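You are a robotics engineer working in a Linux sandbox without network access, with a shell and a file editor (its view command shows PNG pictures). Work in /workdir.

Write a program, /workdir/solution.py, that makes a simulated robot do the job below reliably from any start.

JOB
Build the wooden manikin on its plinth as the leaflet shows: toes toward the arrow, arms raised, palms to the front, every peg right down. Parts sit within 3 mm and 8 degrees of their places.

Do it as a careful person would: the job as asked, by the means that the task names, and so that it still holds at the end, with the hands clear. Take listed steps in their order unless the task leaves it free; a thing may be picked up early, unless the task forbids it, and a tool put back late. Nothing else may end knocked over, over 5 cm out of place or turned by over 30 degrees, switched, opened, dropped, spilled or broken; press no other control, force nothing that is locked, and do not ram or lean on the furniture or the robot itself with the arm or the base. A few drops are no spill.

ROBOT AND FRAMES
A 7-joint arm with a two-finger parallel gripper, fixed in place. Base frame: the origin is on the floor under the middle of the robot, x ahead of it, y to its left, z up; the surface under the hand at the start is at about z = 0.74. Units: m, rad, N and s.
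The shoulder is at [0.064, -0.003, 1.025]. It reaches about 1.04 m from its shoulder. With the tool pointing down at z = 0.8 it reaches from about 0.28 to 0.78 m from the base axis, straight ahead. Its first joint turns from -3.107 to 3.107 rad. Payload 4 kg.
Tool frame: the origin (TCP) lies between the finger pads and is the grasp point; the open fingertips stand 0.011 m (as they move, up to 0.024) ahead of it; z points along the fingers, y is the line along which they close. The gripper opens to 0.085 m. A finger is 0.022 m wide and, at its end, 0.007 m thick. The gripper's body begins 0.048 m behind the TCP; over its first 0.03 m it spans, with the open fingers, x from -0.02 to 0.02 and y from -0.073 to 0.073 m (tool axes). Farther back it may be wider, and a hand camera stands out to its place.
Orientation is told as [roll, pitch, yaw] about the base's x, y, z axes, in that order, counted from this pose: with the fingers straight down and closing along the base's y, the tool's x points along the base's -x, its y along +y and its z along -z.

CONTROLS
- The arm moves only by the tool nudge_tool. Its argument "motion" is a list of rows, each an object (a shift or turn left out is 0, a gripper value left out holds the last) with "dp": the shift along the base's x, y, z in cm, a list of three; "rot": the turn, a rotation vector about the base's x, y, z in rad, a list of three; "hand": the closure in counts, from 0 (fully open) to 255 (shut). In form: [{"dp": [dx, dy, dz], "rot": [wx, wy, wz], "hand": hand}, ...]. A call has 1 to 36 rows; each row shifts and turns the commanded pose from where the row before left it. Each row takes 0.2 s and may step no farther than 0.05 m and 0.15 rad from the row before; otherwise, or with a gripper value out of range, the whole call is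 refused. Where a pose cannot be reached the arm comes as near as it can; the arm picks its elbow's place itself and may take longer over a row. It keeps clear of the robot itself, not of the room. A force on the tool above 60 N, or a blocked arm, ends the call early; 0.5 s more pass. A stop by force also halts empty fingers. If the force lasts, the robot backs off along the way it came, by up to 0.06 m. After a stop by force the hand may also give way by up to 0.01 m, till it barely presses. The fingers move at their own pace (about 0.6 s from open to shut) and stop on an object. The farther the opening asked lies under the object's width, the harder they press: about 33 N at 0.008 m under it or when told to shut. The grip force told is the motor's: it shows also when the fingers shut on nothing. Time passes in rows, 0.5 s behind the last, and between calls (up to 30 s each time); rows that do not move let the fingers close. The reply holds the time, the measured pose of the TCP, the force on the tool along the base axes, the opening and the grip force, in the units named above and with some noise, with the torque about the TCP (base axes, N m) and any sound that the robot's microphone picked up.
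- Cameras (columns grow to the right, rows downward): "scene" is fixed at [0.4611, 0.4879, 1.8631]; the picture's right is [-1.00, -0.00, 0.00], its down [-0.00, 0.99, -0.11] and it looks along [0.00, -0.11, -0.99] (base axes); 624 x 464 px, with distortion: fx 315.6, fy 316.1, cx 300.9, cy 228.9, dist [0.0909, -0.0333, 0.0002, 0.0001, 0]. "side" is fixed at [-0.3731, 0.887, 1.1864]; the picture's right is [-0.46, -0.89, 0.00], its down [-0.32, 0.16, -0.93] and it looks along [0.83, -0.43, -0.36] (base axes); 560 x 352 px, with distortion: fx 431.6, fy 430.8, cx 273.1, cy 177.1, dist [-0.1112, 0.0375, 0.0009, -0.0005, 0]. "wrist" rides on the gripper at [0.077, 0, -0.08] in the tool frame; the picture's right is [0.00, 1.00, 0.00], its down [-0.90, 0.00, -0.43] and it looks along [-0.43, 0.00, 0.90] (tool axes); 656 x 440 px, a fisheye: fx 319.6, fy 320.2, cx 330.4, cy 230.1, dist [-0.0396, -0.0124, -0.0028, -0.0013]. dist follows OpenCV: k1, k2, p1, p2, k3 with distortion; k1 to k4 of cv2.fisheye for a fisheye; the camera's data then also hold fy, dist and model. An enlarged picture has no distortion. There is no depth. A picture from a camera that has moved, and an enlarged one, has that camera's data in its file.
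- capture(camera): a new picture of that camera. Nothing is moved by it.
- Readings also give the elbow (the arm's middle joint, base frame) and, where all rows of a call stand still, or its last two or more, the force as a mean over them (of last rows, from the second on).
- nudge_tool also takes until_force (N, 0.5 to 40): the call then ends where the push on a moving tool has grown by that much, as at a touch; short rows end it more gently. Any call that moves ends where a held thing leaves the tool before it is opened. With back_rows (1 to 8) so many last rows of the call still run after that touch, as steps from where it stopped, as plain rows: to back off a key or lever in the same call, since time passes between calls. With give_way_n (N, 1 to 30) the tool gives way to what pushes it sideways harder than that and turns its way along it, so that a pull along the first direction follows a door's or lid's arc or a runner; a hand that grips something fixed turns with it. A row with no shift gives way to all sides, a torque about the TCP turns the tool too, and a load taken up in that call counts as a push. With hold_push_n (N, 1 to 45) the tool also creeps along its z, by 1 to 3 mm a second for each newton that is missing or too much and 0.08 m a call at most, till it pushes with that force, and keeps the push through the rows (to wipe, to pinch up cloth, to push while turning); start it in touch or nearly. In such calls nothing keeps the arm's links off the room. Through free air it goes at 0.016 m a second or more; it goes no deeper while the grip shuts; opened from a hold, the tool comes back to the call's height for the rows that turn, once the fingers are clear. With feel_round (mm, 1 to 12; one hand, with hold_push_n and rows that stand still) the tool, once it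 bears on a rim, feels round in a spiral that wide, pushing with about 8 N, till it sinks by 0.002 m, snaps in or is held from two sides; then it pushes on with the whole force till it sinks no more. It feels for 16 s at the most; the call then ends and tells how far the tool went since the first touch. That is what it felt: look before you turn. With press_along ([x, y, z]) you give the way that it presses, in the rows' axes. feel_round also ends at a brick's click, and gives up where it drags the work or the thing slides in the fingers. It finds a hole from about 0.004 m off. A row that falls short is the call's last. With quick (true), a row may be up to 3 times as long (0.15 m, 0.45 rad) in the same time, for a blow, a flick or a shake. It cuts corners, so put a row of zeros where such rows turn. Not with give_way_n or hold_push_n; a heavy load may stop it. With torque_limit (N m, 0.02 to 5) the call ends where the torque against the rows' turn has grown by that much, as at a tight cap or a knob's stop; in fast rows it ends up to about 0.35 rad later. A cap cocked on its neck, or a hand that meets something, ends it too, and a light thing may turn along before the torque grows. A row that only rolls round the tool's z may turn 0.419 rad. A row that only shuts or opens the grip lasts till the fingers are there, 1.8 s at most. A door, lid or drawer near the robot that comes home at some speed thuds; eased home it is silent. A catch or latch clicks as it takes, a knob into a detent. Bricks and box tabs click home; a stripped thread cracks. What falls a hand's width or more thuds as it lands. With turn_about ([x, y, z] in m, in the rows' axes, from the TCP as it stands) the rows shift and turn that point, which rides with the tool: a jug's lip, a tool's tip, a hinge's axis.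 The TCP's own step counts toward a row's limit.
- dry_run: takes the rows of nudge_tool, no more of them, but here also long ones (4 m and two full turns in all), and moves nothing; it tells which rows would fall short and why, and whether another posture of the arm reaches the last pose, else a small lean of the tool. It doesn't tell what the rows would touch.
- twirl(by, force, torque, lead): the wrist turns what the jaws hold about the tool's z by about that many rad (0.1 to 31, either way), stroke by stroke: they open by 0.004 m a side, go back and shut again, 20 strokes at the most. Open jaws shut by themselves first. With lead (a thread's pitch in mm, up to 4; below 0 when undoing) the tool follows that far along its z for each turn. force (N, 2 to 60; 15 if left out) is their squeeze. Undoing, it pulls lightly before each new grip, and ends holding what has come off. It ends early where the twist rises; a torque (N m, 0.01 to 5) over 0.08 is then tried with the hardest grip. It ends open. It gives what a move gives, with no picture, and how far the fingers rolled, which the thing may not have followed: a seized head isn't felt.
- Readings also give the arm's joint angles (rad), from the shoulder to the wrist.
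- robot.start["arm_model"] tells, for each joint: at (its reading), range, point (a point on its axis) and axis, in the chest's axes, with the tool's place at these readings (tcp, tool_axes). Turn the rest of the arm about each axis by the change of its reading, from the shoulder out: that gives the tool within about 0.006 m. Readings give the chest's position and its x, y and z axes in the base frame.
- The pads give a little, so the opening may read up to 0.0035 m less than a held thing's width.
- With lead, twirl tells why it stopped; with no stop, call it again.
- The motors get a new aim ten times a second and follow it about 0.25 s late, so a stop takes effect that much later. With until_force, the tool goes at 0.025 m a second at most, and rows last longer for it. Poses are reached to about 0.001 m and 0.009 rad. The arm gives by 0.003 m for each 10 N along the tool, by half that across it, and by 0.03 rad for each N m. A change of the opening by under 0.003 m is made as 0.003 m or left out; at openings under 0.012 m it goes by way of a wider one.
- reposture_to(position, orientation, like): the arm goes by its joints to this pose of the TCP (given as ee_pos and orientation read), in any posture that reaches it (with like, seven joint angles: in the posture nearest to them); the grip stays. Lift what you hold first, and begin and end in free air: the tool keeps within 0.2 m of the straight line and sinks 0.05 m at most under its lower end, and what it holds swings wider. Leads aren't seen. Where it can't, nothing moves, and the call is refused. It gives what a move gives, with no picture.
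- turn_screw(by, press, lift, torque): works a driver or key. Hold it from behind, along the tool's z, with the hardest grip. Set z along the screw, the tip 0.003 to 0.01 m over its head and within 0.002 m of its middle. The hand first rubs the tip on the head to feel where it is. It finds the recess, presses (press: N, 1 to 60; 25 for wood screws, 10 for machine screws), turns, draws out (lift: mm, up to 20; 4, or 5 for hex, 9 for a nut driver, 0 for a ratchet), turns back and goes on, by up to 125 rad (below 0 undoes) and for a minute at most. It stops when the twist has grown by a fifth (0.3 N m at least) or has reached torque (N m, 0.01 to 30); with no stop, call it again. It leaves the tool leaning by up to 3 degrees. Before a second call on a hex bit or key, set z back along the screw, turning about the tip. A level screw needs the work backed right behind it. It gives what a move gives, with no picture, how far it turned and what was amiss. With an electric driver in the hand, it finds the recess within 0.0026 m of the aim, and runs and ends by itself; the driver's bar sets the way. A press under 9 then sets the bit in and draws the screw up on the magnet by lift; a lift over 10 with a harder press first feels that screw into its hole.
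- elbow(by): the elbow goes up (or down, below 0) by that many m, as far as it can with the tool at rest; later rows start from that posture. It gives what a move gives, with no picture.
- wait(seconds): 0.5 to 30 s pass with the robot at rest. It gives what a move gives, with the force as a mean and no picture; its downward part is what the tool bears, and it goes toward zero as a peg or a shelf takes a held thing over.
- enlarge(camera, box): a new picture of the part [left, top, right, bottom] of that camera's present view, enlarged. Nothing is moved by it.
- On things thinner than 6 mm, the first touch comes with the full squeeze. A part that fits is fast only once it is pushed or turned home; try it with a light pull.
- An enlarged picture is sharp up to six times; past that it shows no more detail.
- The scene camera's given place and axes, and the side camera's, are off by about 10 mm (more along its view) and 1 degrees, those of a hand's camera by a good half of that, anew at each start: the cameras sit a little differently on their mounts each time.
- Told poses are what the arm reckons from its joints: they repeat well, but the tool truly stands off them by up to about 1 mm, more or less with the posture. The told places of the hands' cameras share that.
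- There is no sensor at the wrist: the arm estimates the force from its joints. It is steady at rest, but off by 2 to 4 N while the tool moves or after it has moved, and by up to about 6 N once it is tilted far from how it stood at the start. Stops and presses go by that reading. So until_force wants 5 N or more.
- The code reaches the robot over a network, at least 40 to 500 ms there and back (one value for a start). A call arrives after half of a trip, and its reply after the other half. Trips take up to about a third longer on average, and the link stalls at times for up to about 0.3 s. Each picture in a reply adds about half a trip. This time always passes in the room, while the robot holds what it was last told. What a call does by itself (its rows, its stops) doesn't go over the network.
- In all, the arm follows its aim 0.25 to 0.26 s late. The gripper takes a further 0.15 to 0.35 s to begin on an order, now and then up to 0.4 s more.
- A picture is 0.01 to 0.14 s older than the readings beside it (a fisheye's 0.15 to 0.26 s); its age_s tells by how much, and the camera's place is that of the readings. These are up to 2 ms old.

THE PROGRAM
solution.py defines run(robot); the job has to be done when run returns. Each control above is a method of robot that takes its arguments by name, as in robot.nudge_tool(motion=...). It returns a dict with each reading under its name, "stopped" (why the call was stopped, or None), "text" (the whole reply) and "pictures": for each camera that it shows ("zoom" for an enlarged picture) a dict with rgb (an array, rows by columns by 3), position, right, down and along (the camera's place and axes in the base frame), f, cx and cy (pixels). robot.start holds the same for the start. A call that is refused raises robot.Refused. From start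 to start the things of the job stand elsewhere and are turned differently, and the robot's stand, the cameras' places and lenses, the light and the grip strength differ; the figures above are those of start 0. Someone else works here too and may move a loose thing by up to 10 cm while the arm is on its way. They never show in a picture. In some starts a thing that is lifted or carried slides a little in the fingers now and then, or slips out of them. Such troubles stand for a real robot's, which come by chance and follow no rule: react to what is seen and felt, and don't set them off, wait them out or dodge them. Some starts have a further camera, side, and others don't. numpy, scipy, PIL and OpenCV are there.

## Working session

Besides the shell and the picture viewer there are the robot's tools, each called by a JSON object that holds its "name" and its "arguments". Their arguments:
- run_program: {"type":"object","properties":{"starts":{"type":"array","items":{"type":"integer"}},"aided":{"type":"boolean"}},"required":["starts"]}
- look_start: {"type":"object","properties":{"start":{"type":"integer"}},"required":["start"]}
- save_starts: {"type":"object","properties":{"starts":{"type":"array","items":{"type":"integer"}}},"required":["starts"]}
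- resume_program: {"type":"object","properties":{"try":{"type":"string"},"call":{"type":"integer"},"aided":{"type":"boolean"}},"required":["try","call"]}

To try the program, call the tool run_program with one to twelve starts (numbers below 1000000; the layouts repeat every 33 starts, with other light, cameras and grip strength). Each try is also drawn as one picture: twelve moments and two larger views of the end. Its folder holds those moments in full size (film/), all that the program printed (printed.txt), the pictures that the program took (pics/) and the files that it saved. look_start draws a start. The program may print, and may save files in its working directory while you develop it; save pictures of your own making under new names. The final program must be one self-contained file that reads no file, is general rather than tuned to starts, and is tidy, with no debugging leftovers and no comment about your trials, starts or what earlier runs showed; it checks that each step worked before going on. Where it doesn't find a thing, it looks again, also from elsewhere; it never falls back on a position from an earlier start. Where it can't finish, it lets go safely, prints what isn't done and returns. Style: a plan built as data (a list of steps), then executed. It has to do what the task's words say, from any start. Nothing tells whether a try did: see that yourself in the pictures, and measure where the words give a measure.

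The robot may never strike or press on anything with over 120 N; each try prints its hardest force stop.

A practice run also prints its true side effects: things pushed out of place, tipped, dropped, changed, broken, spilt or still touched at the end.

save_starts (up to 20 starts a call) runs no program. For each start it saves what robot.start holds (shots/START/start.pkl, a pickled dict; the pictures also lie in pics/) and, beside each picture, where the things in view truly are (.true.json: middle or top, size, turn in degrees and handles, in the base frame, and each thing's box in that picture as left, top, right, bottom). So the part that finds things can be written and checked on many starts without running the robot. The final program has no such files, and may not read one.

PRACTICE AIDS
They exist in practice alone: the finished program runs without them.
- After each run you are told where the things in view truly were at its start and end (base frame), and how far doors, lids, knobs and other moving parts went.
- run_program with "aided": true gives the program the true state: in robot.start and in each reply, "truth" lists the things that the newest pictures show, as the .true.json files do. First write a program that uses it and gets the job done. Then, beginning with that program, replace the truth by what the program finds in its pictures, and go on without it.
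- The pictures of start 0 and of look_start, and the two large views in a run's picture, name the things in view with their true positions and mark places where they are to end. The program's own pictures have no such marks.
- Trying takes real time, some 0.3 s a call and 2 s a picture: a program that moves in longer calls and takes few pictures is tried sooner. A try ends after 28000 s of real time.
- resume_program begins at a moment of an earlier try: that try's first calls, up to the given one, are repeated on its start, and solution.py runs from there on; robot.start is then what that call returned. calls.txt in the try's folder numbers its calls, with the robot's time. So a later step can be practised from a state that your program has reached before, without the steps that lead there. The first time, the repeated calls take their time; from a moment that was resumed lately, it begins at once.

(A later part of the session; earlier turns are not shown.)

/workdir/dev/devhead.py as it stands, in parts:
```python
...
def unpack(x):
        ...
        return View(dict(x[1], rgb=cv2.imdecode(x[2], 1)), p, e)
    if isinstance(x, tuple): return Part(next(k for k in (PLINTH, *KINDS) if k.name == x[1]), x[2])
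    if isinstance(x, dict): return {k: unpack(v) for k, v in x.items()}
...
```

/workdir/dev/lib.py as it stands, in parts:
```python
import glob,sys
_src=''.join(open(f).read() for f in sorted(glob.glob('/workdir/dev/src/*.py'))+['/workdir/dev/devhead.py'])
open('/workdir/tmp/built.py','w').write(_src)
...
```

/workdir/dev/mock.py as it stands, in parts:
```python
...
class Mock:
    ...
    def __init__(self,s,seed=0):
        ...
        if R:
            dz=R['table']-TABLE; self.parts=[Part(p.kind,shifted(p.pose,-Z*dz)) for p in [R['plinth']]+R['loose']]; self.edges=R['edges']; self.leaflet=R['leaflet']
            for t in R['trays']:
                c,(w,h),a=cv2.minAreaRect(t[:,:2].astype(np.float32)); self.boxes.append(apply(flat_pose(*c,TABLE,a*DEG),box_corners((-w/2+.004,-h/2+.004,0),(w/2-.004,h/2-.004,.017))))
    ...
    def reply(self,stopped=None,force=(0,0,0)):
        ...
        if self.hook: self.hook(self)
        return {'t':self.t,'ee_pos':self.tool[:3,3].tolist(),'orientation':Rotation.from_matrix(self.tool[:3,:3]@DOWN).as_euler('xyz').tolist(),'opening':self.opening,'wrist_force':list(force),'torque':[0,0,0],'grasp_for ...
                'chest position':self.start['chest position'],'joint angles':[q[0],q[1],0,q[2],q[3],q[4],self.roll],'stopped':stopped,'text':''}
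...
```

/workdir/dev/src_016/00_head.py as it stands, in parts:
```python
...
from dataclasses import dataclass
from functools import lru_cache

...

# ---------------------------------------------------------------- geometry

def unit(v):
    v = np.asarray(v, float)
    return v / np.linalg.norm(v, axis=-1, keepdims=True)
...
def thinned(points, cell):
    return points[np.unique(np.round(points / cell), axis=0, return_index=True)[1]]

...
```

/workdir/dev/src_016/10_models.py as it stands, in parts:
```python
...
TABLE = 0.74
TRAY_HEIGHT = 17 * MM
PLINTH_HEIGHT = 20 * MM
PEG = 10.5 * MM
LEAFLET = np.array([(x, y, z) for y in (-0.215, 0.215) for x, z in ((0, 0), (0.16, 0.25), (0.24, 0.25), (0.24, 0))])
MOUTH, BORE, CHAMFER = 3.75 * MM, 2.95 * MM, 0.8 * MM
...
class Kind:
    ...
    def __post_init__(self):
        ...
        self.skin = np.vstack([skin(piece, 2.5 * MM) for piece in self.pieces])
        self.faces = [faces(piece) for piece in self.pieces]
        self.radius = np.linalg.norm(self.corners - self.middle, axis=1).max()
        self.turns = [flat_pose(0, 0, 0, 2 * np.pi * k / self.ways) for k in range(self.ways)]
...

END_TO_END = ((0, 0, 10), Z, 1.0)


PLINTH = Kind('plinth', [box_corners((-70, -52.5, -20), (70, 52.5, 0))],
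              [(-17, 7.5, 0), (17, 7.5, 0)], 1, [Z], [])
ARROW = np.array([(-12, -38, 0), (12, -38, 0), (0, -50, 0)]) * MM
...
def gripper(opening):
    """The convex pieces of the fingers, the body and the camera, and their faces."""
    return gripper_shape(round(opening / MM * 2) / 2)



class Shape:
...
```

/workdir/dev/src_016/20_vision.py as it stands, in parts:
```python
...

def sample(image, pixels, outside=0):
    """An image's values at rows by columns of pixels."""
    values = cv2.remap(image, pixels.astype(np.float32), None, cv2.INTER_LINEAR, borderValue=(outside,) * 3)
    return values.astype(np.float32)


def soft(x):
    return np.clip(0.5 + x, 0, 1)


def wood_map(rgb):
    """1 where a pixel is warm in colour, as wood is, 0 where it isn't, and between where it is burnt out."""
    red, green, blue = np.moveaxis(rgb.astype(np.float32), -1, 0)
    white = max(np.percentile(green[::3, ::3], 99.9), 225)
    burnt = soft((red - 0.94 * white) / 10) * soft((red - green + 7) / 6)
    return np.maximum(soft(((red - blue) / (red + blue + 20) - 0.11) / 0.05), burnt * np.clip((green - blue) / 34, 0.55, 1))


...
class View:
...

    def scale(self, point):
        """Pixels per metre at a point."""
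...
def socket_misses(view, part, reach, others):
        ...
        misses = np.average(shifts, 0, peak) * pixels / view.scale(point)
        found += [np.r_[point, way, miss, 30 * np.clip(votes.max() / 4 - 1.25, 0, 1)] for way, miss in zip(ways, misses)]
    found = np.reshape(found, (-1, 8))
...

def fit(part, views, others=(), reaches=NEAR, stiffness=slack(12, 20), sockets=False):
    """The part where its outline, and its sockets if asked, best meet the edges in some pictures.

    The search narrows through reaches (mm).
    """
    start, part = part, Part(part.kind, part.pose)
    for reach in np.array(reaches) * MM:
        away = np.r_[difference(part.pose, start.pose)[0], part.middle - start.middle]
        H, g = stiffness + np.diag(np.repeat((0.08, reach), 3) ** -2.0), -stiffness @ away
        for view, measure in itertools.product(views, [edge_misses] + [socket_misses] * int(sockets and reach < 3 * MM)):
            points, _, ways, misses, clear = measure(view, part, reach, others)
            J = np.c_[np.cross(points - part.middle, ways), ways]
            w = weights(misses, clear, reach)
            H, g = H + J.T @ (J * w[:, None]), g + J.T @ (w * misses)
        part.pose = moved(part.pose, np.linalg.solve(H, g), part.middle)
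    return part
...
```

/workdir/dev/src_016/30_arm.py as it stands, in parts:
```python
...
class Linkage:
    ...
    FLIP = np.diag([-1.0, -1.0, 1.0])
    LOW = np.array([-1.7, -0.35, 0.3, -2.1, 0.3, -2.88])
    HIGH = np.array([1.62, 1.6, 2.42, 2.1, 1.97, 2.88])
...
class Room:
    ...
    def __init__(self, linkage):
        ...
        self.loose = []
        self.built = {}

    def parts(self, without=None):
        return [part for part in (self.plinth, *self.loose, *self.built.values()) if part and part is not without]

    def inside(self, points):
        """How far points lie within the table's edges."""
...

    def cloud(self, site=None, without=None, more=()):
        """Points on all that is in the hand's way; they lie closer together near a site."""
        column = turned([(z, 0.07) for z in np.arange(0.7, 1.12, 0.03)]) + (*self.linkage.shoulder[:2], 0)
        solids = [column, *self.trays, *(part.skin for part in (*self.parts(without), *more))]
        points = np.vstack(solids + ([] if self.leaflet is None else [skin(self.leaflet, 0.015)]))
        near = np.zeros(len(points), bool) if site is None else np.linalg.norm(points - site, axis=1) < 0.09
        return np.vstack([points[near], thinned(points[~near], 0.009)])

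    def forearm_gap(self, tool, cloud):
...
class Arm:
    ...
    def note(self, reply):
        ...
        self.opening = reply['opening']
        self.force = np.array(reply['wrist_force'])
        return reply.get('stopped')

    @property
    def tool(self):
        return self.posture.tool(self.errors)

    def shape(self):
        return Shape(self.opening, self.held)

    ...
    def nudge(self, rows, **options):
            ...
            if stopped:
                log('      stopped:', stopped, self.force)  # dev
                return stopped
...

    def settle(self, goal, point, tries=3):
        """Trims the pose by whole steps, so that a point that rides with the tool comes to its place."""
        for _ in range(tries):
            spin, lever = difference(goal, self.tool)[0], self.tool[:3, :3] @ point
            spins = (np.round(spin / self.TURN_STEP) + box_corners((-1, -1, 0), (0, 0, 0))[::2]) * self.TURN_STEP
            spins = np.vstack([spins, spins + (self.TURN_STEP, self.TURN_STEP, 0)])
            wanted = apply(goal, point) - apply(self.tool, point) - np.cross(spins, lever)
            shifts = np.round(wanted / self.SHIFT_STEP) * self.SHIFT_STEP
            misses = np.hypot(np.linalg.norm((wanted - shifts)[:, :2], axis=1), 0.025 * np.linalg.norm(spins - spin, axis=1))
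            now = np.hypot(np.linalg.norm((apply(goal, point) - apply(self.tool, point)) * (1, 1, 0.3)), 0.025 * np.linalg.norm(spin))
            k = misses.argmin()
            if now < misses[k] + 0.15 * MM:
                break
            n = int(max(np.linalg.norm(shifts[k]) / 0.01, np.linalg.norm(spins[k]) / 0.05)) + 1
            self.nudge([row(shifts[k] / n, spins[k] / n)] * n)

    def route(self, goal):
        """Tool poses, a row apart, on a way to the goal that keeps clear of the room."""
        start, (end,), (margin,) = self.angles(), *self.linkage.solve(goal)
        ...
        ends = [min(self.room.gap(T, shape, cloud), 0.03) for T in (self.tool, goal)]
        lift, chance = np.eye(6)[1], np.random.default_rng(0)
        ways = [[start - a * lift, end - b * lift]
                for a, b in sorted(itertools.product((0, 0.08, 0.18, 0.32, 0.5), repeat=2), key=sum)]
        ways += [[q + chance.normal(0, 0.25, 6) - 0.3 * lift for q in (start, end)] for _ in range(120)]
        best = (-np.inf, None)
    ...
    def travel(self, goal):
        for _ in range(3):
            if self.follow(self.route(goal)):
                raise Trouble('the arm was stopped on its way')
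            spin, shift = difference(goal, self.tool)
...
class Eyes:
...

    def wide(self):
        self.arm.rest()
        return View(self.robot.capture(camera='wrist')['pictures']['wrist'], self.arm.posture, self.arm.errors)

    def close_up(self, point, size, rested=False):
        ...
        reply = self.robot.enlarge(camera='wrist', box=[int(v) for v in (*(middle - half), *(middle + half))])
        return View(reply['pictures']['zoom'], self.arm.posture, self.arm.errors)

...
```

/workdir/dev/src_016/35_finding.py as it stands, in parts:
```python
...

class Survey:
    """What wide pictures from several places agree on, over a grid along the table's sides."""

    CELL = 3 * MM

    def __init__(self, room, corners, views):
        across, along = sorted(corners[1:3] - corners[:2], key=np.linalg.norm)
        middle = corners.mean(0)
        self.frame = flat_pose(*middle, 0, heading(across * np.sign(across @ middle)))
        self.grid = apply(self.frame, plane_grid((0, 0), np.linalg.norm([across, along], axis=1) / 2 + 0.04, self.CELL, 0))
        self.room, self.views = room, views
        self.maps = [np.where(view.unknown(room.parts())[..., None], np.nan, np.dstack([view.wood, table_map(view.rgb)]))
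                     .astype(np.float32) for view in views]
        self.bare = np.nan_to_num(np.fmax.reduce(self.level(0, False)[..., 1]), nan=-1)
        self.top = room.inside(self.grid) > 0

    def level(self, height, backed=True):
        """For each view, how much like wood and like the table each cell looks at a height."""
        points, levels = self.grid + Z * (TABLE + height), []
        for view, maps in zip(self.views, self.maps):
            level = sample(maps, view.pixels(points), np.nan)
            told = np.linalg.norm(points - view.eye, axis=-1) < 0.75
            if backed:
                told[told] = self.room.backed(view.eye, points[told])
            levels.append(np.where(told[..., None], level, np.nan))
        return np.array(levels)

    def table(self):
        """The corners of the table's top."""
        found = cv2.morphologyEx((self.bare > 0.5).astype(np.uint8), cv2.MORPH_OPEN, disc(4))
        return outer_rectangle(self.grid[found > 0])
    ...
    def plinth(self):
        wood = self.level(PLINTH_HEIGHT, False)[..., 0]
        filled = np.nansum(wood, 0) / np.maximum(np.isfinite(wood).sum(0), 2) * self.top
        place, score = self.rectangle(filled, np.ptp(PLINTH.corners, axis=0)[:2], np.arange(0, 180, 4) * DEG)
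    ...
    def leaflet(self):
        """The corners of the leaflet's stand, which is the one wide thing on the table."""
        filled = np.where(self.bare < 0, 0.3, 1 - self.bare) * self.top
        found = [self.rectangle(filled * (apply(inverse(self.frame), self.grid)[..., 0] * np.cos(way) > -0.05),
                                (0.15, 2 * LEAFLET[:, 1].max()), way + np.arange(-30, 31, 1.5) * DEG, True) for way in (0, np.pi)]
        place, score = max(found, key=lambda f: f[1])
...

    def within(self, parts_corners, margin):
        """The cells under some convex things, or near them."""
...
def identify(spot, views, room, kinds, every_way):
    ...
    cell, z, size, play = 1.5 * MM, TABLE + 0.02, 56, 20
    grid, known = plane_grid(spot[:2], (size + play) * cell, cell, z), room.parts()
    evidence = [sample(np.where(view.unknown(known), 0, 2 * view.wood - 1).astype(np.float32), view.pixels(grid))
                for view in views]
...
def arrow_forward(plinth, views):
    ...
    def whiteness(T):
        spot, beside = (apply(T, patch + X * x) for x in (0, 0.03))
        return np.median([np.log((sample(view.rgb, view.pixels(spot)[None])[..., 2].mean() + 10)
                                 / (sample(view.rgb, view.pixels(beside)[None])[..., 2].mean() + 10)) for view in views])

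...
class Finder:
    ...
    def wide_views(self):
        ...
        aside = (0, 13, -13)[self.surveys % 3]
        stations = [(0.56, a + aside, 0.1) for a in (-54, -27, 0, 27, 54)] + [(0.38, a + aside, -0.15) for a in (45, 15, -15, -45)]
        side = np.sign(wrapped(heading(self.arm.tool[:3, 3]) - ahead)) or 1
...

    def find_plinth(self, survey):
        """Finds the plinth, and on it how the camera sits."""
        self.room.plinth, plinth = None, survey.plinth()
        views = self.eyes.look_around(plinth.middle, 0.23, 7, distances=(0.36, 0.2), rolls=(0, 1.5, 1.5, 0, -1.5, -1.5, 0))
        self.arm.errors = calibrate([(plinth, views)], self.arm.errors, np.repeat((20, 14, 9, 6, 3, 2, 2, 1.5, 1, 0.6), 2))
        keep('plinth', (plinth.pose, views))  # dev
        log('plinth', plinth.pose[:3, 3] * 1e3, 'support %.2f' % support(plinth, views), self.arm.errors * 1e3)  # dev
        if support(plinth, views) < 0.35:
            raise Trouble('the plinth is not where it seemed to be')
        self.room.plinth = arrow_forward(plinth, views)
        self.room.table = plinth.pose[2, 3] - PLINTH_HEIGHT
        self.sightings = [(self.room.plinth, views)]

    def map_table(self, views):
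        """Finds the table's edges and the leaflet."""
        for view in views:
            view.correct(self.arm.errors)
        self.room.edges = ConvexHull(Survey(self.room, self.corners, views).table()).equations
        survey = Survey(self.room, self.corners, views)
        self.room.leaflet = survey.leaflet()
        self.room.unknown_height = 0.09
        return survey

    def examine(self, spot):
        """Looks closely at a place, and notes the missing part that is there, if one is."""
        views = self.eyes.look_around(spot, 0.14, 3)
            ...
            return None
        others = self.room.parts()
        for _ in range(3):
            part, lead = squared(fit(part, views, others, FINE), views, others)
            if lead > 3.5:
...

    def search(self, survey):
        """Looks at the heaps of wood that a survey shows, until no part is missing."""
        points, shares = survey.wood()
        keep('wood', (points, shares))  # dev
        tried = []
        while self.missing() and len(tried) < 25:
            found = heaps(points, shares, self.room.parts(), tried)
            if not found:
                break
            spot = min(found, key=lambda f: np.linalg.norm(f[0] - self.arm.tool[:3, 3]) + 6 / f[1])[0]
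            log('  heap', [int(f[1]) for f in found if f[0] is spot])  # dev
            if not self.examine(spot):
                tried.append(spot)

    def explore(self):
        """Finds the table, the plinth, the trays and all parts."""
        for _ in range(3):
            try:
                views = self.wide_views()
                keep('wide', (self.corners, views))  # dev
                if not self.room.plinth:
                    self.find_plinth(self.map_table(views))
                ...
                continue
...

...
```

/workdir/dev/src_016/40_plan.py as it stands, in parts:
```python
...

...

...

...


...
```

View /workdir/tmp/a.png

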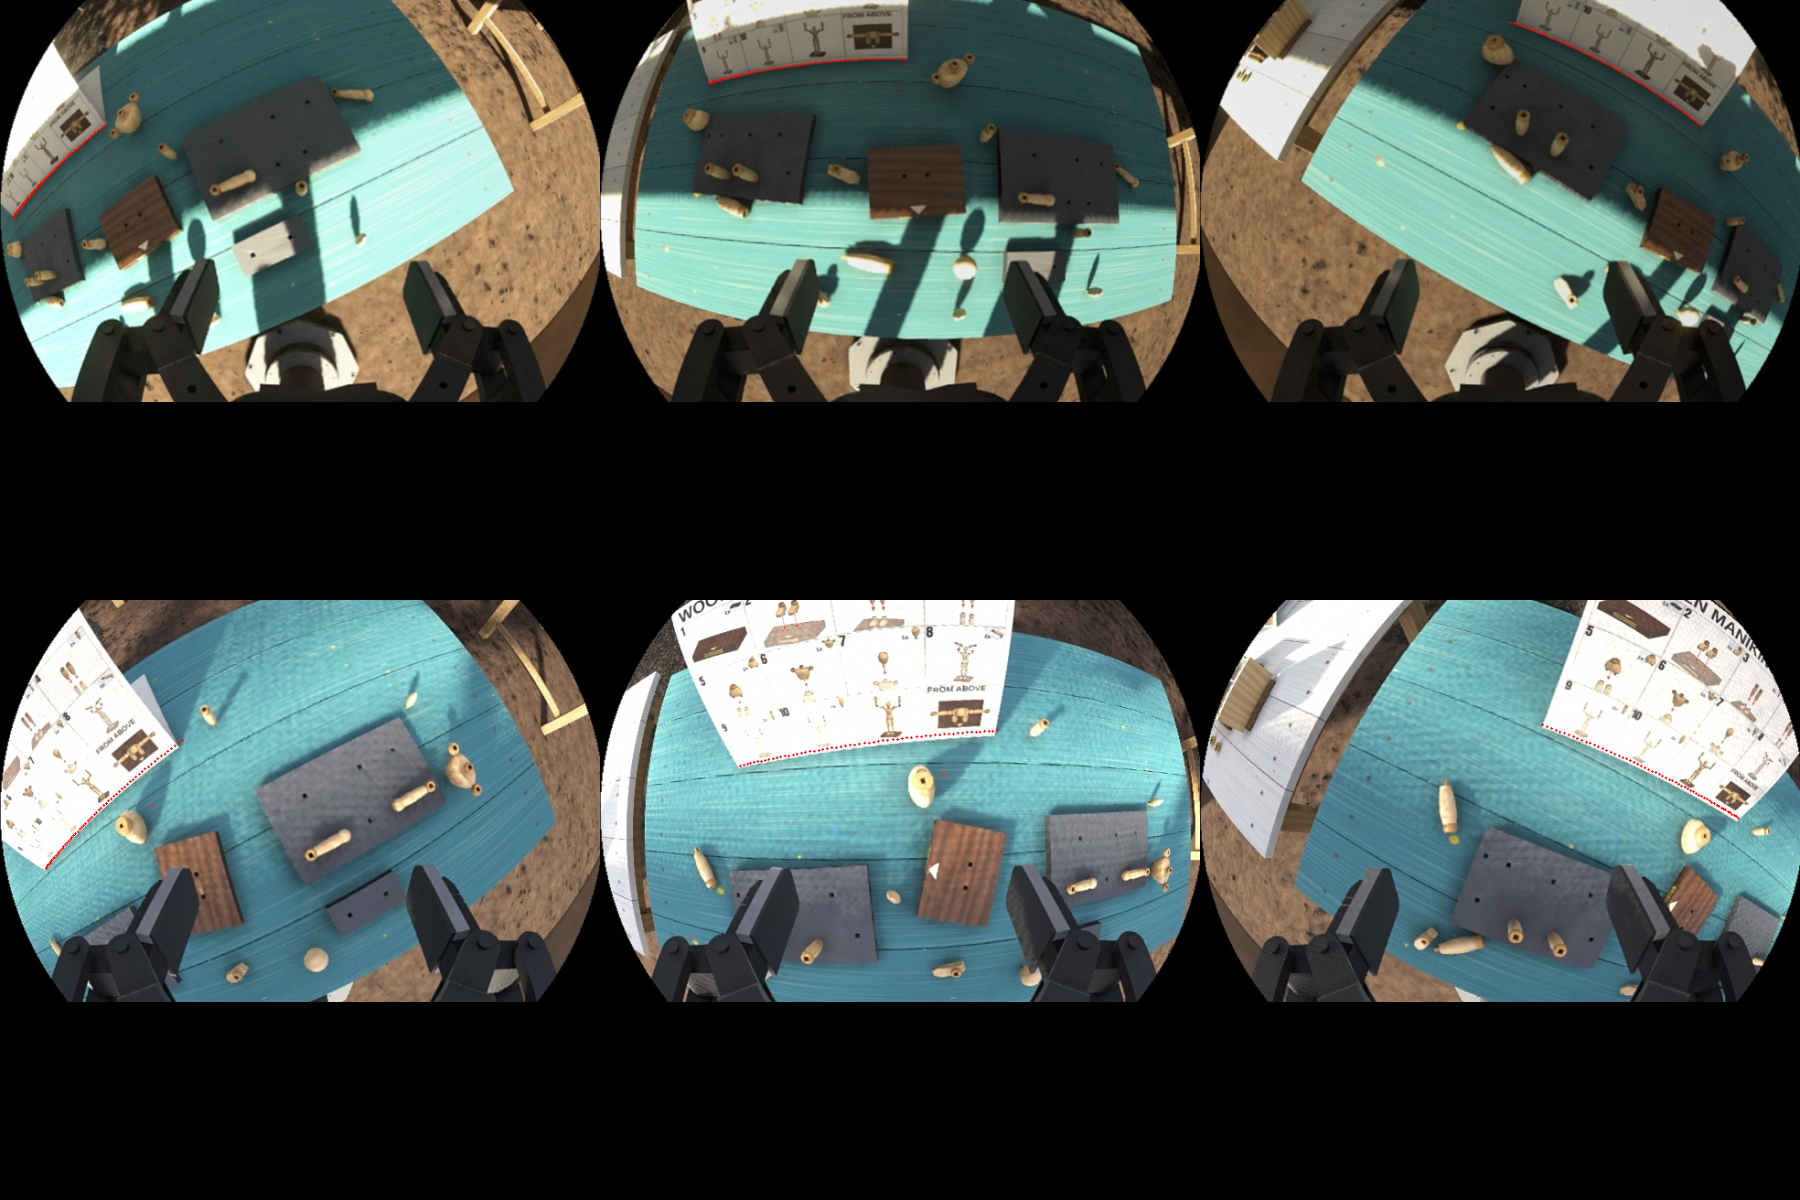

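```bash
cd /workdir; python3 - <<'E'
import re
def edit(f,pairs):
    s=open(f).read()
    for a,b in pairs:
        assert s.count(a)==1,(f,s.count(a),a)
        s=s.replace(a,b)
    open(f,'w').write(s)
edit('dev/src/00_head.py',[('''    return points[np.unique(np.round(points / cell), axis=0, return_index=True)[1]]''',
'''    """One of the points from each cell of a grid."""
    keys = np.round(points / cell).astype(np.int64) @ 100000 ** np.arange(points.shape[1])
    return points[np.unique(keys, return_index=True)[1]]'''),
('''


# ---------------------------------------------------------------- geometry''','''


# ---------------------------------------------------------------- geometry''')])
edit('dev/src/10_models.py',[('TRAY_HEIGHT = 17 * MM','TRAY_HEIGHT = 17.5 * MM'),
("LEAFLET = np.array([(x, y, z) for y in (-0.215, 0.215) for x, z in ((0, 0), (0.16, 0.25), (0.24, 0.25), (0.24, 0))])",
 "LEAFLET = np.array([(x, y, z) for y in (-0.22, 0.22) for x, z in ((-0.008, 0), (0.15, 0.25), (0.24, 0.25), (0.24, 0))])"),
("""        self.faces = [faces(piece) for piece in self.pieces]
        self.radius""","""        self.sparse_skin = thinned(self.skin, 7 * MM)
        self.faces = [faces(piece) for piece in self.pieces]
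        self.radius"""),
("""END_TO_END = ((0, 0, 10), Z, 1.0)


PLINTH""","""END_TO_END = ((0, 0, 10), Z, 1.0)

TRAYS = [Kind(name, [box_corners((-x / 2, -y / 2, -TRAY_HEIGHT / MM), (x / 2, y / 2, 0))], [], 2, [Z], [])
         for name, x, y in (('long tray', 250, 150), ('short tray', 230, 150), ('small tray', 110, 50))]
PLINTH"""),
("""    return gripper_shape(round(opening / MM * 2) / 2)


""","""    return gripper_shape(round(opening / MM * 2) / 2)

""")])
edit('dev/src/20_vision.py',[
('''def wood_map(rgb):
    """1 where a pixel is warm in colour, as wood is, 0 where it isn't, and between where it is burnt out."""
    red, green, blue = np.moveaxis(rgb.astype(np.float32), -1, 0)
    white = max(np.percentile(green[::3, ::3], 99.9), 225)
    burnt = soft((red - 0.94 * white) / 10) * soft((red - green + 7) / 6)
    return np.maximum(soft(((red - blue) / (red + blue + 20) - 0.11) / 0.05), burnt * np.clip((green - blue) / 34, 0.55, 1))
''','''def wood_map(rgb, on_table=False, on_plinth=False):
    """How much each pixel looks like a wooden part (0 to 1), given the pixels that have the table or the plinth behind.

    Wood is warm in colour, or else burnt out; the parts are paler than the plinth.
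    """
    red, green, blue = np.moveaxis(rgb.astype(np.float32), -1, 0)
    white = max(np.percentile(green[::3, ::3], 99.9), 225)
    warm = soft(((red - blue) / (red + blue + 20) - 0.11) / 0.05)
    burnt = soft((red - 0.94 * white) / 10) * soft((red - green + 7) / 6) * np.clip((green - blue) / 34, 0.55, 1)
    bright = soft((red - 0.8 * white) / 20) * soft((red - green + 8) / 8) * on_table
    wood = np.maximum.reduce([warm, burnt, bright])
    if np.any(on_plinth):
        paleness = (green / (red + 1))[on_plinth]
        wood[on_plinth] *= soft((paleness - min(np.percentile(paleness, 35), 0.72) - 0.09) / 0.04)
    return wood
'''),
('''    def scale(self, point):''','''    def rays(self, step):
        """The lines of sight of every so many pixels, as rows by columns."""
        lens = self.lens
        at = np.dstack(np.meshgrid(*[np.arange(step // 2, n, step) for n in self.size]))
        flat = (at - (lens['cx'], lens['cy'])) / lens['f']
        off = np.linalg.norm(flat, axis=2, keepdims=True) + 1e-9
        slopes = np.tan(np.linspace(0, 1.3, 200))
        shown = (project(lens, np.outer(slopes, X) + Z)[:, 0] - lens['cx']) / lens['f']
        return np.dstack([flat / off * np.interp(off, shown, slopes), np.ones(off.shape)]) @ self.pose[:3, :3].T

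    def scale(self, point):'''),
('''def fit(part, views, others=(), reaches=NEAR, stiffness=slack(12, 20), sockets=False):
    """The part where its outline, and its sockets if asked, best meet the edges in some pictures.

    The search narrows through reaches (mm).
    """
    start, part = part, Part(part.kind, part.pose)
    for reach in np.array(reaches) * MM:
        away = np.r_[difference(part.pose, start.pose)[0], part.middle - start.middle]
''','''def fit(part, views, others=(), reaches=NEAR, stiffness=slack(12, 20), pivot=None, sockets=False):
    """The part where its outline, and its sockets if asked, best meet the edges in some pictures.

    The search narrows through reaches (mm). The stiffness holds it at a pivot of its own, else at its middle.
    """
    start, part = part, Part(part.kind, part.pose)
    pivot = part.kind.middle if pivot is None else pivot
    for reach in np.array(reaches) * MM:
        centre = apply(part.pose, pivot)
        away = np.r_[difference(part.pose, start.pose)[0], centre - apply(start.pose, pivot)]
'''),
('''            J = np.c_[np.cross(points - part.middle, ways), ways]
            w = weights(misses, clear, reach)
            H, g = H + J.T @ (J * w[:, None]), g + J.T @ (w * misses)
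        part.pose = moved(part.pose, np.linalg.solve(H, g), part.middle)''','''            J = np.c_[np.cross(points - centre, ways), ways]
            w = weights(misses, clear, reach)
            H, g = H + J.T @ (J * w[:, None]), g + J.T @ (w * misses)
        part.pose = moved(part.pose, np.linalg.solve(H, g), centre)'''),
("30 * np.clip(votes.max() / 4 - 1.25, 0, 1)","30 * np.clip(votes.max() / 4 - 1.5, 0, 1)"),
])
edit('dev/src/30_arm.py',[
('LOW = np.array([-1.7, -0.35,','LOW = np.array([-1.7, -0.18,'),
('''    def parts(self, without=None):
        return [part for part in (self.plinth, *self.loose, *self.built.values()) if part and part is not without]
''','''    def parts(self):
        return [*self.loose, *self.built.values()]

    def things(self, without=None):
        return [thing for thing in (self.plinth, *self.trays, *self.parts()) if thing and thing is not without]
'''),
('''    def cloud(self, site=None, without=None, more=()):
        """Points on all that is in the hand's way; they lie closer together near a site."""
        column = turned([(z, 0.07) for z in np.arange(0.7, 1.12, 0.03)]) + (*self.linkage.shoulder[:2], 0)
        solids = [column, *self.trays, *(part.skin for part in (*self.parts(without), *more))]
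        points = np.vstack(solids + ([] if self.leaflet is None else [skin(self.leaflet, 0.015)]))
        near = np.zeros(len(points), bool) if site is None else np.linalg.norm(points - site, axis=1) < 0.09
        return np.vstack([points[near], thinned(points[~near], 0.009)])
''','''    def mark_wood(self, view):
        """Sharpens a picture's map of wood by what is known to lie behind each pixel."""
        rays = view.rays(4)
        ends = (view.eye + rays * (TABLE - view.eye[2]) / np.minimum(rays[..., 2:], -0.01)).reshape(-1, 3)
        bare, plinth = self.backed(view.eye, ends), np.zeros(len(ends), bool)
        for stand in filter(None, (*self.trays, self.plinth)):
            planes = stand.kind.faces[0] @ inverse(stand.pose)
            bare &= ~crosses(planes - (0, 0, 0, 2 * MM), view.eye, ends)
            if stand is self.plinth:
                plinth = crosses(planes - (0, 0, 0, 1.5 * MM), view.eye, ends)
        view.wood = wood_map(view.rgb, *(cv2.resize(mask.reshape(rays.shape[:2]).astype(np.float32), view.size) > 0.5
                                         for mask in (bare, plinth)))

    def cloud(self, site=None, without=None):
        """Points on all that is in the hand's way; they lie closer together near a site."""
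        points = [turned([(z, 0.07) for z in np.arange(0.7, 1.12, 0.03)]) + (*self.linkage.shoulder[:2], 0)]
        if self.leaflet is not None:
            points.append(skin(self.leaflet, 0.015))
        for thing in self.things(without):
            points.append(apply(thing.pose, thing.kind.sparse_skin))
            if site is not None:
                points.append(thing.skin[np.linalg.norm(thing.skin - site, axis=1) < 0.075])
        points = np.vstack(points)
        return points[points[:, 2] > self.table + 2 * MM]
'''),
('''    def settle(self, goal, point, tries=3):
        """Trims the pose by whole steps, so that a point that rides with the tool comes to its place."""
        for _ in range(tries):
            spin, lever = difference(goal, self.tool)[0], self.tool[:3, :3] @ point
            spins = (np.round(spin / self.TURN_STEP) + box_corners((-1, -1, 0), (0, 0, 0))[::2]) * self.TURN_STEP
            spins = np.vstack([spins, spins + (self.TURN_STEP, self.TURN_STEP, 0)])
            wanted = apply(goal, point) - apply(self.tool, point) - np.cross(spins, lever)
            shifts = np.round(wanted / self.SHIFT_STEP) * self.SHIFT_STEP
            misses = np.hypot(np.linalg.norm((wanted - shifts)[:, :2], axis=1), 0.025 * np.linalg.norm(spins - spin, axis=1))
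            now = np.hypot(np.linalg.norm((apply(goal, point) - apply(self.tool, point)) * (1, 1, 0.3)), 0.025 * np.linalg.norm(spin))
            k = misses.argmin()
            if now < misses[k] + 0.15 * MM:
                break
            n = int(max(np.linalg.norm(shifts[k]) / 0.01, np.linalg.norm(spins[k]) / 0.05)) + 1
            self.nudge([row(shifts[k] / n, spins[k] / n)] * n)

    def route(self, goal):
        """Tool poses, a row apart, on a way to the goal that keeps clear of the room."""''','''    def trim(self, goal, point):
        """Moves by whole steps so that a point that rides with the tool nears its place; tells whether it had to."""
        spin, shift = difference(goal, self.tool)[0], apply(goal, point) - apply(self.tool, point)
        spins = (np.round(spin / self.TURN_STEP) + list(itertools.product((-1, 0, 1), (-1, 0, 1), (0,)))) * self.TURN_STEP
        wanted = shift - np.cross(spins, self.tool[:3, :3] @ point)
        shifts = np.round(wanted / self.SHIFT_STEP) * self.SHIFT_STEP
        weight = (1, 1, 0.2, 0.025, 0.025, 0.025)
        misses = np.linalg.norm(np.c_[wanted - shifts, spin - spins] * weight, axis=1)
        k = misses.argmin()
        if np.linalg.norm(np.r_[shift, spin] * weight) < misses[k] + 0.15 * MM:
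            return False
        n = int(max(np.linalg.norm(shifts[k]) / 0.005, np.linalg.norm(spins[k]) / 0.03)) + 1
        self.nudge([row(shifts[k] / n, spins[k] / n)] * n, until_force=10)
        return True

    def settle(self, goal, point):
        for _ in range(3):
            if not self.trim(goal, point):
                break

    def route(self, goal, detour=0):
        """Tool poses, a row apart, on a way to the goal that keeps clear of the room; each detour gives another."""'''),
('''np.random.default_rng(0)
        ways = [[start - a * lift, end - b * lift]
                for a, b in sorted(itertools.product((0, 0.08, 0.18, 0.32, 0.5), repeat=2), key=sum)]
''','''np.random.default_rng(detour)
        ways = [[start - a * lift, end - b * lift]
                for a, b in sorted(itertools.product((0, 0.08, 0.18, 0.32, 0.5), repeat=2), key=sum) if detour < 2]
'''),
('''        for _ in range(3):
            if self.follow(self.route(goal)):
                raise Trouble('the arm was stopped on its way')''','''        for detour in range(4):
            if self.follow(self.route(goal, detour)):
                raise Trouble('the arm was stopped on its way')'''),
('''    def wide(self):
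        self.arm.rest()
        return View(self.robot.capture(camera='wrist')['pictures']['wrist'], self.arm.posture, self.arm.errors)
''','''    def view(self, picture):
        """A new picture as a view. Its place also tells the tool's, more steadily than the readings do."""
        self.arm.posture.told = told_pose(picture) @ inverse(self.mount)
        view = View(picture, self.arm.posture, self.arm.errors)
        self.room.mark_wood(view)
        return view

    def wide(self):
        self.arm.rest()
        return self.view(self.robot.capture(camera='wrist')['pictures']['wrist'])
'''),
("        return View(reply['pictures']['zoom'], self.arm.posture, self.arm.errors)","        return self.view(reply['pictures']['zoom'])"),
])
E
sed -n '/^class Survey/,/^def likely_poses/p' dev/src/35_finding.py | wc -l
```

```text
126
```

```bash
cd /workdir; cat > tmp/ed.py <<'E'
def edit(f,pairs):
    f='/workdir/dev/src/'+f if '/' not in f else f
    s=open(f).read()
    for a,b in pairs:
        if isinstance(a,tuple):
            assert s.count(a[0])==1,(f,s.count(a[0]),a[0])
            i=s.index(a[0]); j=s.index(a[1],i+1) if a[1] else len(s); s=s[:i]+b+s[j:]
        else:
            assert s.count(a)==1,(f,s.count(a),a)
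            s=s.replace(a,b)
    open(f,'w').write(s)
E
cd tmp; python3 - <<'E'
from ed import edit
edit('00_head.py',[('from functools import lru_cache','from functools import cached_property, lru_cache')])
edit('20_vision.py',[(('def sample(','def soft('),'''def sample(image, pixels, outside=0):
    """An image's values at an array of pixels."""
    count = pixels.size // 2
    rows = np.resize(pixels.astype(np.float32), (count // 256 + 1, 256, 2))
    values = cv2.remap(image, rows, None, cv2.INTER_LINEAR, borderValue=(outside,) * 3)
    return values.reshape(-1, *image.shape[2:])[:count].reshape(pixels.shape[:-1] + image.shape[2:]).astype(np.float32)


''')])
edit('30_arm.py',[
('''        self.built = {}

''','''        self.built = {}
        self.last_seen = {}             # for a kind of part, where one went missing

'''),
('''    def inside(self, points):''','''    def lose(self, part):
        """Notes that a part is no longer where it was thought to be."""
        self.loose = [other for other in self.loose if other is not part]
        self.built = {name: other for name, other in self.built.items() if other is not part}
        self.last_seen[part.kind] = part.middle

    def after(self, name, part, goal):
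        """The room as it would be with a loose part built in."""
        room = copy.copy(self)
        room.loose = [other for other in self.loose if other is not part]
        room.built = {**self.built, name: Part(part.kind, goal)}
        return room

    def inside(self, points):'''),
('''        self.force = np.array(reply['wrist_force'])
        return reply.get('stopped')
''','''        self.force = np.array(reply['wrist_force'])  # dev
        if self.held and self.opening < 3 * MM:
            lost, self.held = self.load, None
            self.room.lose(lost)
            raise Trouble(f'the {lost.kind.name} slipped out of the fingers')
        return reply.get('stopped')
'''),
('''    def shape(self):''','''    @property
    def load(self):
        """The part in the fingers, in the base frame."""
        return Part(self.held.kind, self.tool @ self.held.pose)

    def shape(self):'''),
("log('      stopped:', stopped, self.force)","log('      stopped:', stopped[:90] if 'as was asked' not in stopped else 'touch', self.force)"),
])
edit('35_finding.py',[
(('class Survey:','    def table(self):'),'''class Survey:
    """What wide pictures from several places agree on, over a grid along the table's sides."""

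    CELL = 3 * MM

    def __init__(self, room, corners, views):
        across, along = sorted(corners[1:3] - corners[:2], key=np.linalg.norm)
        middle = corners.mean(0)
        self.frame = flat_pose(*middle, 0, heading(across * np.sign(across @ middle)))
        self.grid = apply(self.frame, plane_grid((0, 0), np.linalg.norm([across, along], axis=1) / 2 + 0.04, self.CELL, TABLE))
        self.room, self.views = room, views
        self.top = room.inside(self.grid) > 0

    def looks(self, points, maps, backed=False):
        """What each view's map shows at some points; nan where it tells nothing."""
        found = []
        for view, image in zip(self.views, maps):
            values = sample(np.where(view.unknown(self.room.parts()), np.nan, image), view.pixels(points), np.nan)
            told = np.linalg.norm(points - view.eye, axis=-1) < 0.75
            if backed:
                told[told] = self.room.backed(view.eye, points[told])
            found.append(np.where(told, values, np.nan))
        return np.array(found)

    def covered(self, height=0.0):
        """For each cell, 0 if a view sees the bare table through it at a height, 1 if none does, else nan."""
        return 1 - np.fmax.reduce(self.looks(self.grid + Z * height, [table_map(view.rgb) for view in self.views]))

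'''),
("(self.bare > 0.5).astype(np.uint8)","(self.covered() < 0.5).astype(np.uint8)"),
("        wood = self.level(PLINTH_HEIGHT, False)[..., 0]\n","        wood = self.looks(self.grid + Z * PLINTH_HEIGHT, [wood_map(view.rgb) for view in self.views])\n"),
("        filled = np.where(self.bare < 0, 0.3, 1 - self.bare) * self.top\n","        filled = np.nan_to_num(self.covered(), nan=0.3) * self.top\n"),
("(0.15, 2 * LEAFLET[:, 1].max())","(0.15, 0.43)"),
(('    def within(self','def likely_poses'),'''    def under(self, solids):
        """The cells under some convex solids, given by their corners."""
        mask = np.zeros(self.top.shape, np.uint8)
        for corners in solids:
            cells = apply(inverse(self.frame), corners)[:, :2] / self.CELL + np.array(mask.shape[::-1]) // 2
            cv2.fillConvexPoly(mask, cv2.convexHull(np.round(cells).astype(np.int32)), 1)
        return mask > 0

    def trays(self):
        """The trays; where the pictures tell nothing, they stay as they were known."""
        room, trays = self.room, []
        filled = self.covered(TRAY_HEIGHT - 2 * MM)
        filled = np.where(np.isnan(filled), self.under(tray.pieces[0] for tray in room.trays), filled) * self.top
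        filled[self.under(solid for solid in (room.plinth.pieces[0], room.leaflet) if solid is not None)] = 0
        while len(trays) < len(TRAYS):
            kinds = [kind for kind in TRAYS if all(tray.kind is not kind for tray in trays)]
            found = [self.rectangle(filled, np.ptp(kind.corners, axis=0)[:2], np.arange(0, 180, 2) * DEG) for kind in kinds]
            kind, (place, score) = max(zip(kinds, found), key=lambda f: f[1][1])
            if score < 0.4:
                break
            tray = Part(kind, shifted(place, Z * (room.table - TABLE + TRAY_HEIGHT)))
            trays.append(fit(tray, self.views, room.parts(), (2,) * 6, slack((0.01, 0.01, 3), (5, 5, 0.01))))
            log('  ', kind.name, '%.2f' % score, trays[-1].middle * 1e3, (trays[-1].middle - tray.middle) * 1e3)  # dev
            filled[self.under(tray.pieces)] = 0
        return trays

    def wood(self, points=None):
        """Of some points, else of all over the table, those where unknown wood seems to be, and how sure each is."""
        if points is None:
            points = np.vstack([self.grid[self.top] + Z * height for height in np.arange(4, 60, 6) * MM])
        wood = np.minimum(1.2 * self.looks(points, [view.wood for view in self.views], True), 1)
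        agreed = np.nansum(wood, 0) / np.maximum(np.isfinite(wood).sum(0) + 0.4, 2.4)
        return points[agreed > 0.5], agreed[agreed > 0.5] ** 4


def heaps(points, shares, known, tried):
    """The middles and weights of the heaps of wood that neither a known part nor a tried place accounts for."""
    free = np.ones(len(points), bool)
    for part in known:
        free &= cKDTree(part.skin).query(points, distance_upper_bound=0.01)[0] > 0.007
    for spot in tried:
        free &= np.linalg.norm((points - spot)[:, :2], axis=1) > 0.024
    points, shares, found = points[free], shares[free], []
    while len(points) and len(found) < 30:
        tree = cKDTree(points[:, :2])
        seeds = thinned(points[:, :2], 0.008)
        weight = [shares[near].sum() for near in tree.query_ball_point(seeds, 0.018)]
        if max(weight) < 2:
            break
        middle = seeds[np.argmax(weight)]
        for _ in range(3):
            near = tree.query_ball_point(middle, 0.025)
            middle = np.average(points[near, :2], 0, shares[near])
        found.append((np.r_[middle, TABLE + 0.024], max(weight)))
        far = np.linalg.norm(points[:, :2] - middle, axis=1) > 0.03
        points, shares = points[far], shares[far]
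    return found


'''),
("    grid, known = plane_grid(spot[:2], (size + play) * cell, cell, z), room.parts()\n    evidence = [sample(np.where(view.unknown(known), 0,","    grid, known = plane_grid(spot[:2], (size + play) * cell, cell, z), room.things()\n    evidence = [sample(np.where(view.unknown(room.parts()), 0,"),
("sample(view.rgb, view.pixels(spot)[None])","sample(view.rgb, view.pixels(spot))"),
("sample(view.rgb, view.pixels(beside)[None])","sample(view.rgb, view.pixels(beside))"),
("[(0.38, a + aside, -0.15) for a","[(0.42, a + aside, -0.1) for a"),
(('    def find_plinth(self, survey):','    def examine('),'''    def find_plinth(self, survey):
        """Finds the plinth, and on it how the camera sits."""
        self.room.plinth, plinth = None, survey.plinth()
        views = self.eyes.look_around(plinth.middle, 0.23, 7, distances=(0.36, 0.2), rolls=(0, 1.5, 1.5, 0, -1.5, -1.5, 0))
        errors = calibrate([(plinth, views)], self.arm.errors, np.repeat((20, 14, 9, 6, 3, 2, 2, 1.5, 1, 0.6), 2))
        keep('plinth', (plinth.pose, views))  # dev
        log('plinth', plinth.pose[:3, 3] * 1e3, 'support %.2f' % support(plinth, views), errors * 1e3)  # dev
        if support(plinth, views) < 0.35:
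            raise Trouble('the plinth is not where it seemed to be')
        self.arm.errors = errors
        self.room.plinth = arrow_forward(plinth, views)
        self.room.table = plinth.pose[2, 3] - PLINTH_HEIGHT
        self.sightings = [(self.room.plinth, views)]

    def map_table(self, views):
        """Finds the table's edges and the leaflet."""
        for view in views:
            view.correct(self.arm.errors)
        self.room.edges = ConvexHull(Survey(self.room, self.corners, views).table()).equations
        survey = Survey(self.room, self.corners, views)
        self.room.leaflet = survey.leaflet()
        self.room.unknown_height = 0.09
        return survey

'''),
("        others = self.room.parts()\n        for _ in range(3):\n            part, lead","        others = self.room.things()\n        for _ in range(3):\n            part, lead"),
(('    def search(self, survey):',None),'''    def search(self, survey):
        """Finds the trays in a survey, and looks at its heaps of wood until no part is missing."""
        self.room.trays = survey.trays()
        for view in survey.views:
            self.room.mark_wood(view)
        points, tried = None, []
        while self.missing() and len(tried) < 20:
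            points, shares = survey.wood(points)
            found = heaps(points, shares, self.room.parts(), tried)
            if not found:
                break
            spot = min(found, key=lambda f: np.linalg.norm(f[0] - self.arm.tool[:3, 3]) + 12 / f[1])[0]
            log('  heap', [int(f[1]) for f in found if f[0] is spot])  # dev
            if not self.examine(spot):
                tried.append(spot)

    def explore(self):
        """Finds the table, the plinth, the trays and all parts."""
        for _ in range(3):
            try:
                views = self.wide_views()
                keep('wide', (self.corners, views))  # dev
                if not self.room.plinth:
                    self.find_plinth(self.map_table(views))
                self.search(self.map_table(views))
            except Trouble as trouble:
                print('While looking around,', trouble)
                log('explore trouble', trouble)  # dev
            if not self.missing():
                break
        if not self.room.plinth:
            raise Trouble('the plinth was not found')
        self.arm.errors = calibrate(self.sightings, self.arm.errors, (1.5, 1, 0.6, 0.6, 0.5))
        self.room.table = self.room.plinth.pose[2, 3] - PLINTH_HEIGHT
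        keep('sight', self.sightings)  # dev
        self.sightings = None
        self.room.unknown_height = 0.0

    def find_again(self, kind):
        """Looks for a part that is not where it was: first around that place, then over the whole table."""
        near = np.r_[self.room.last_seen.get(kind, self.room.plinth.middle)[:2], TABLE]
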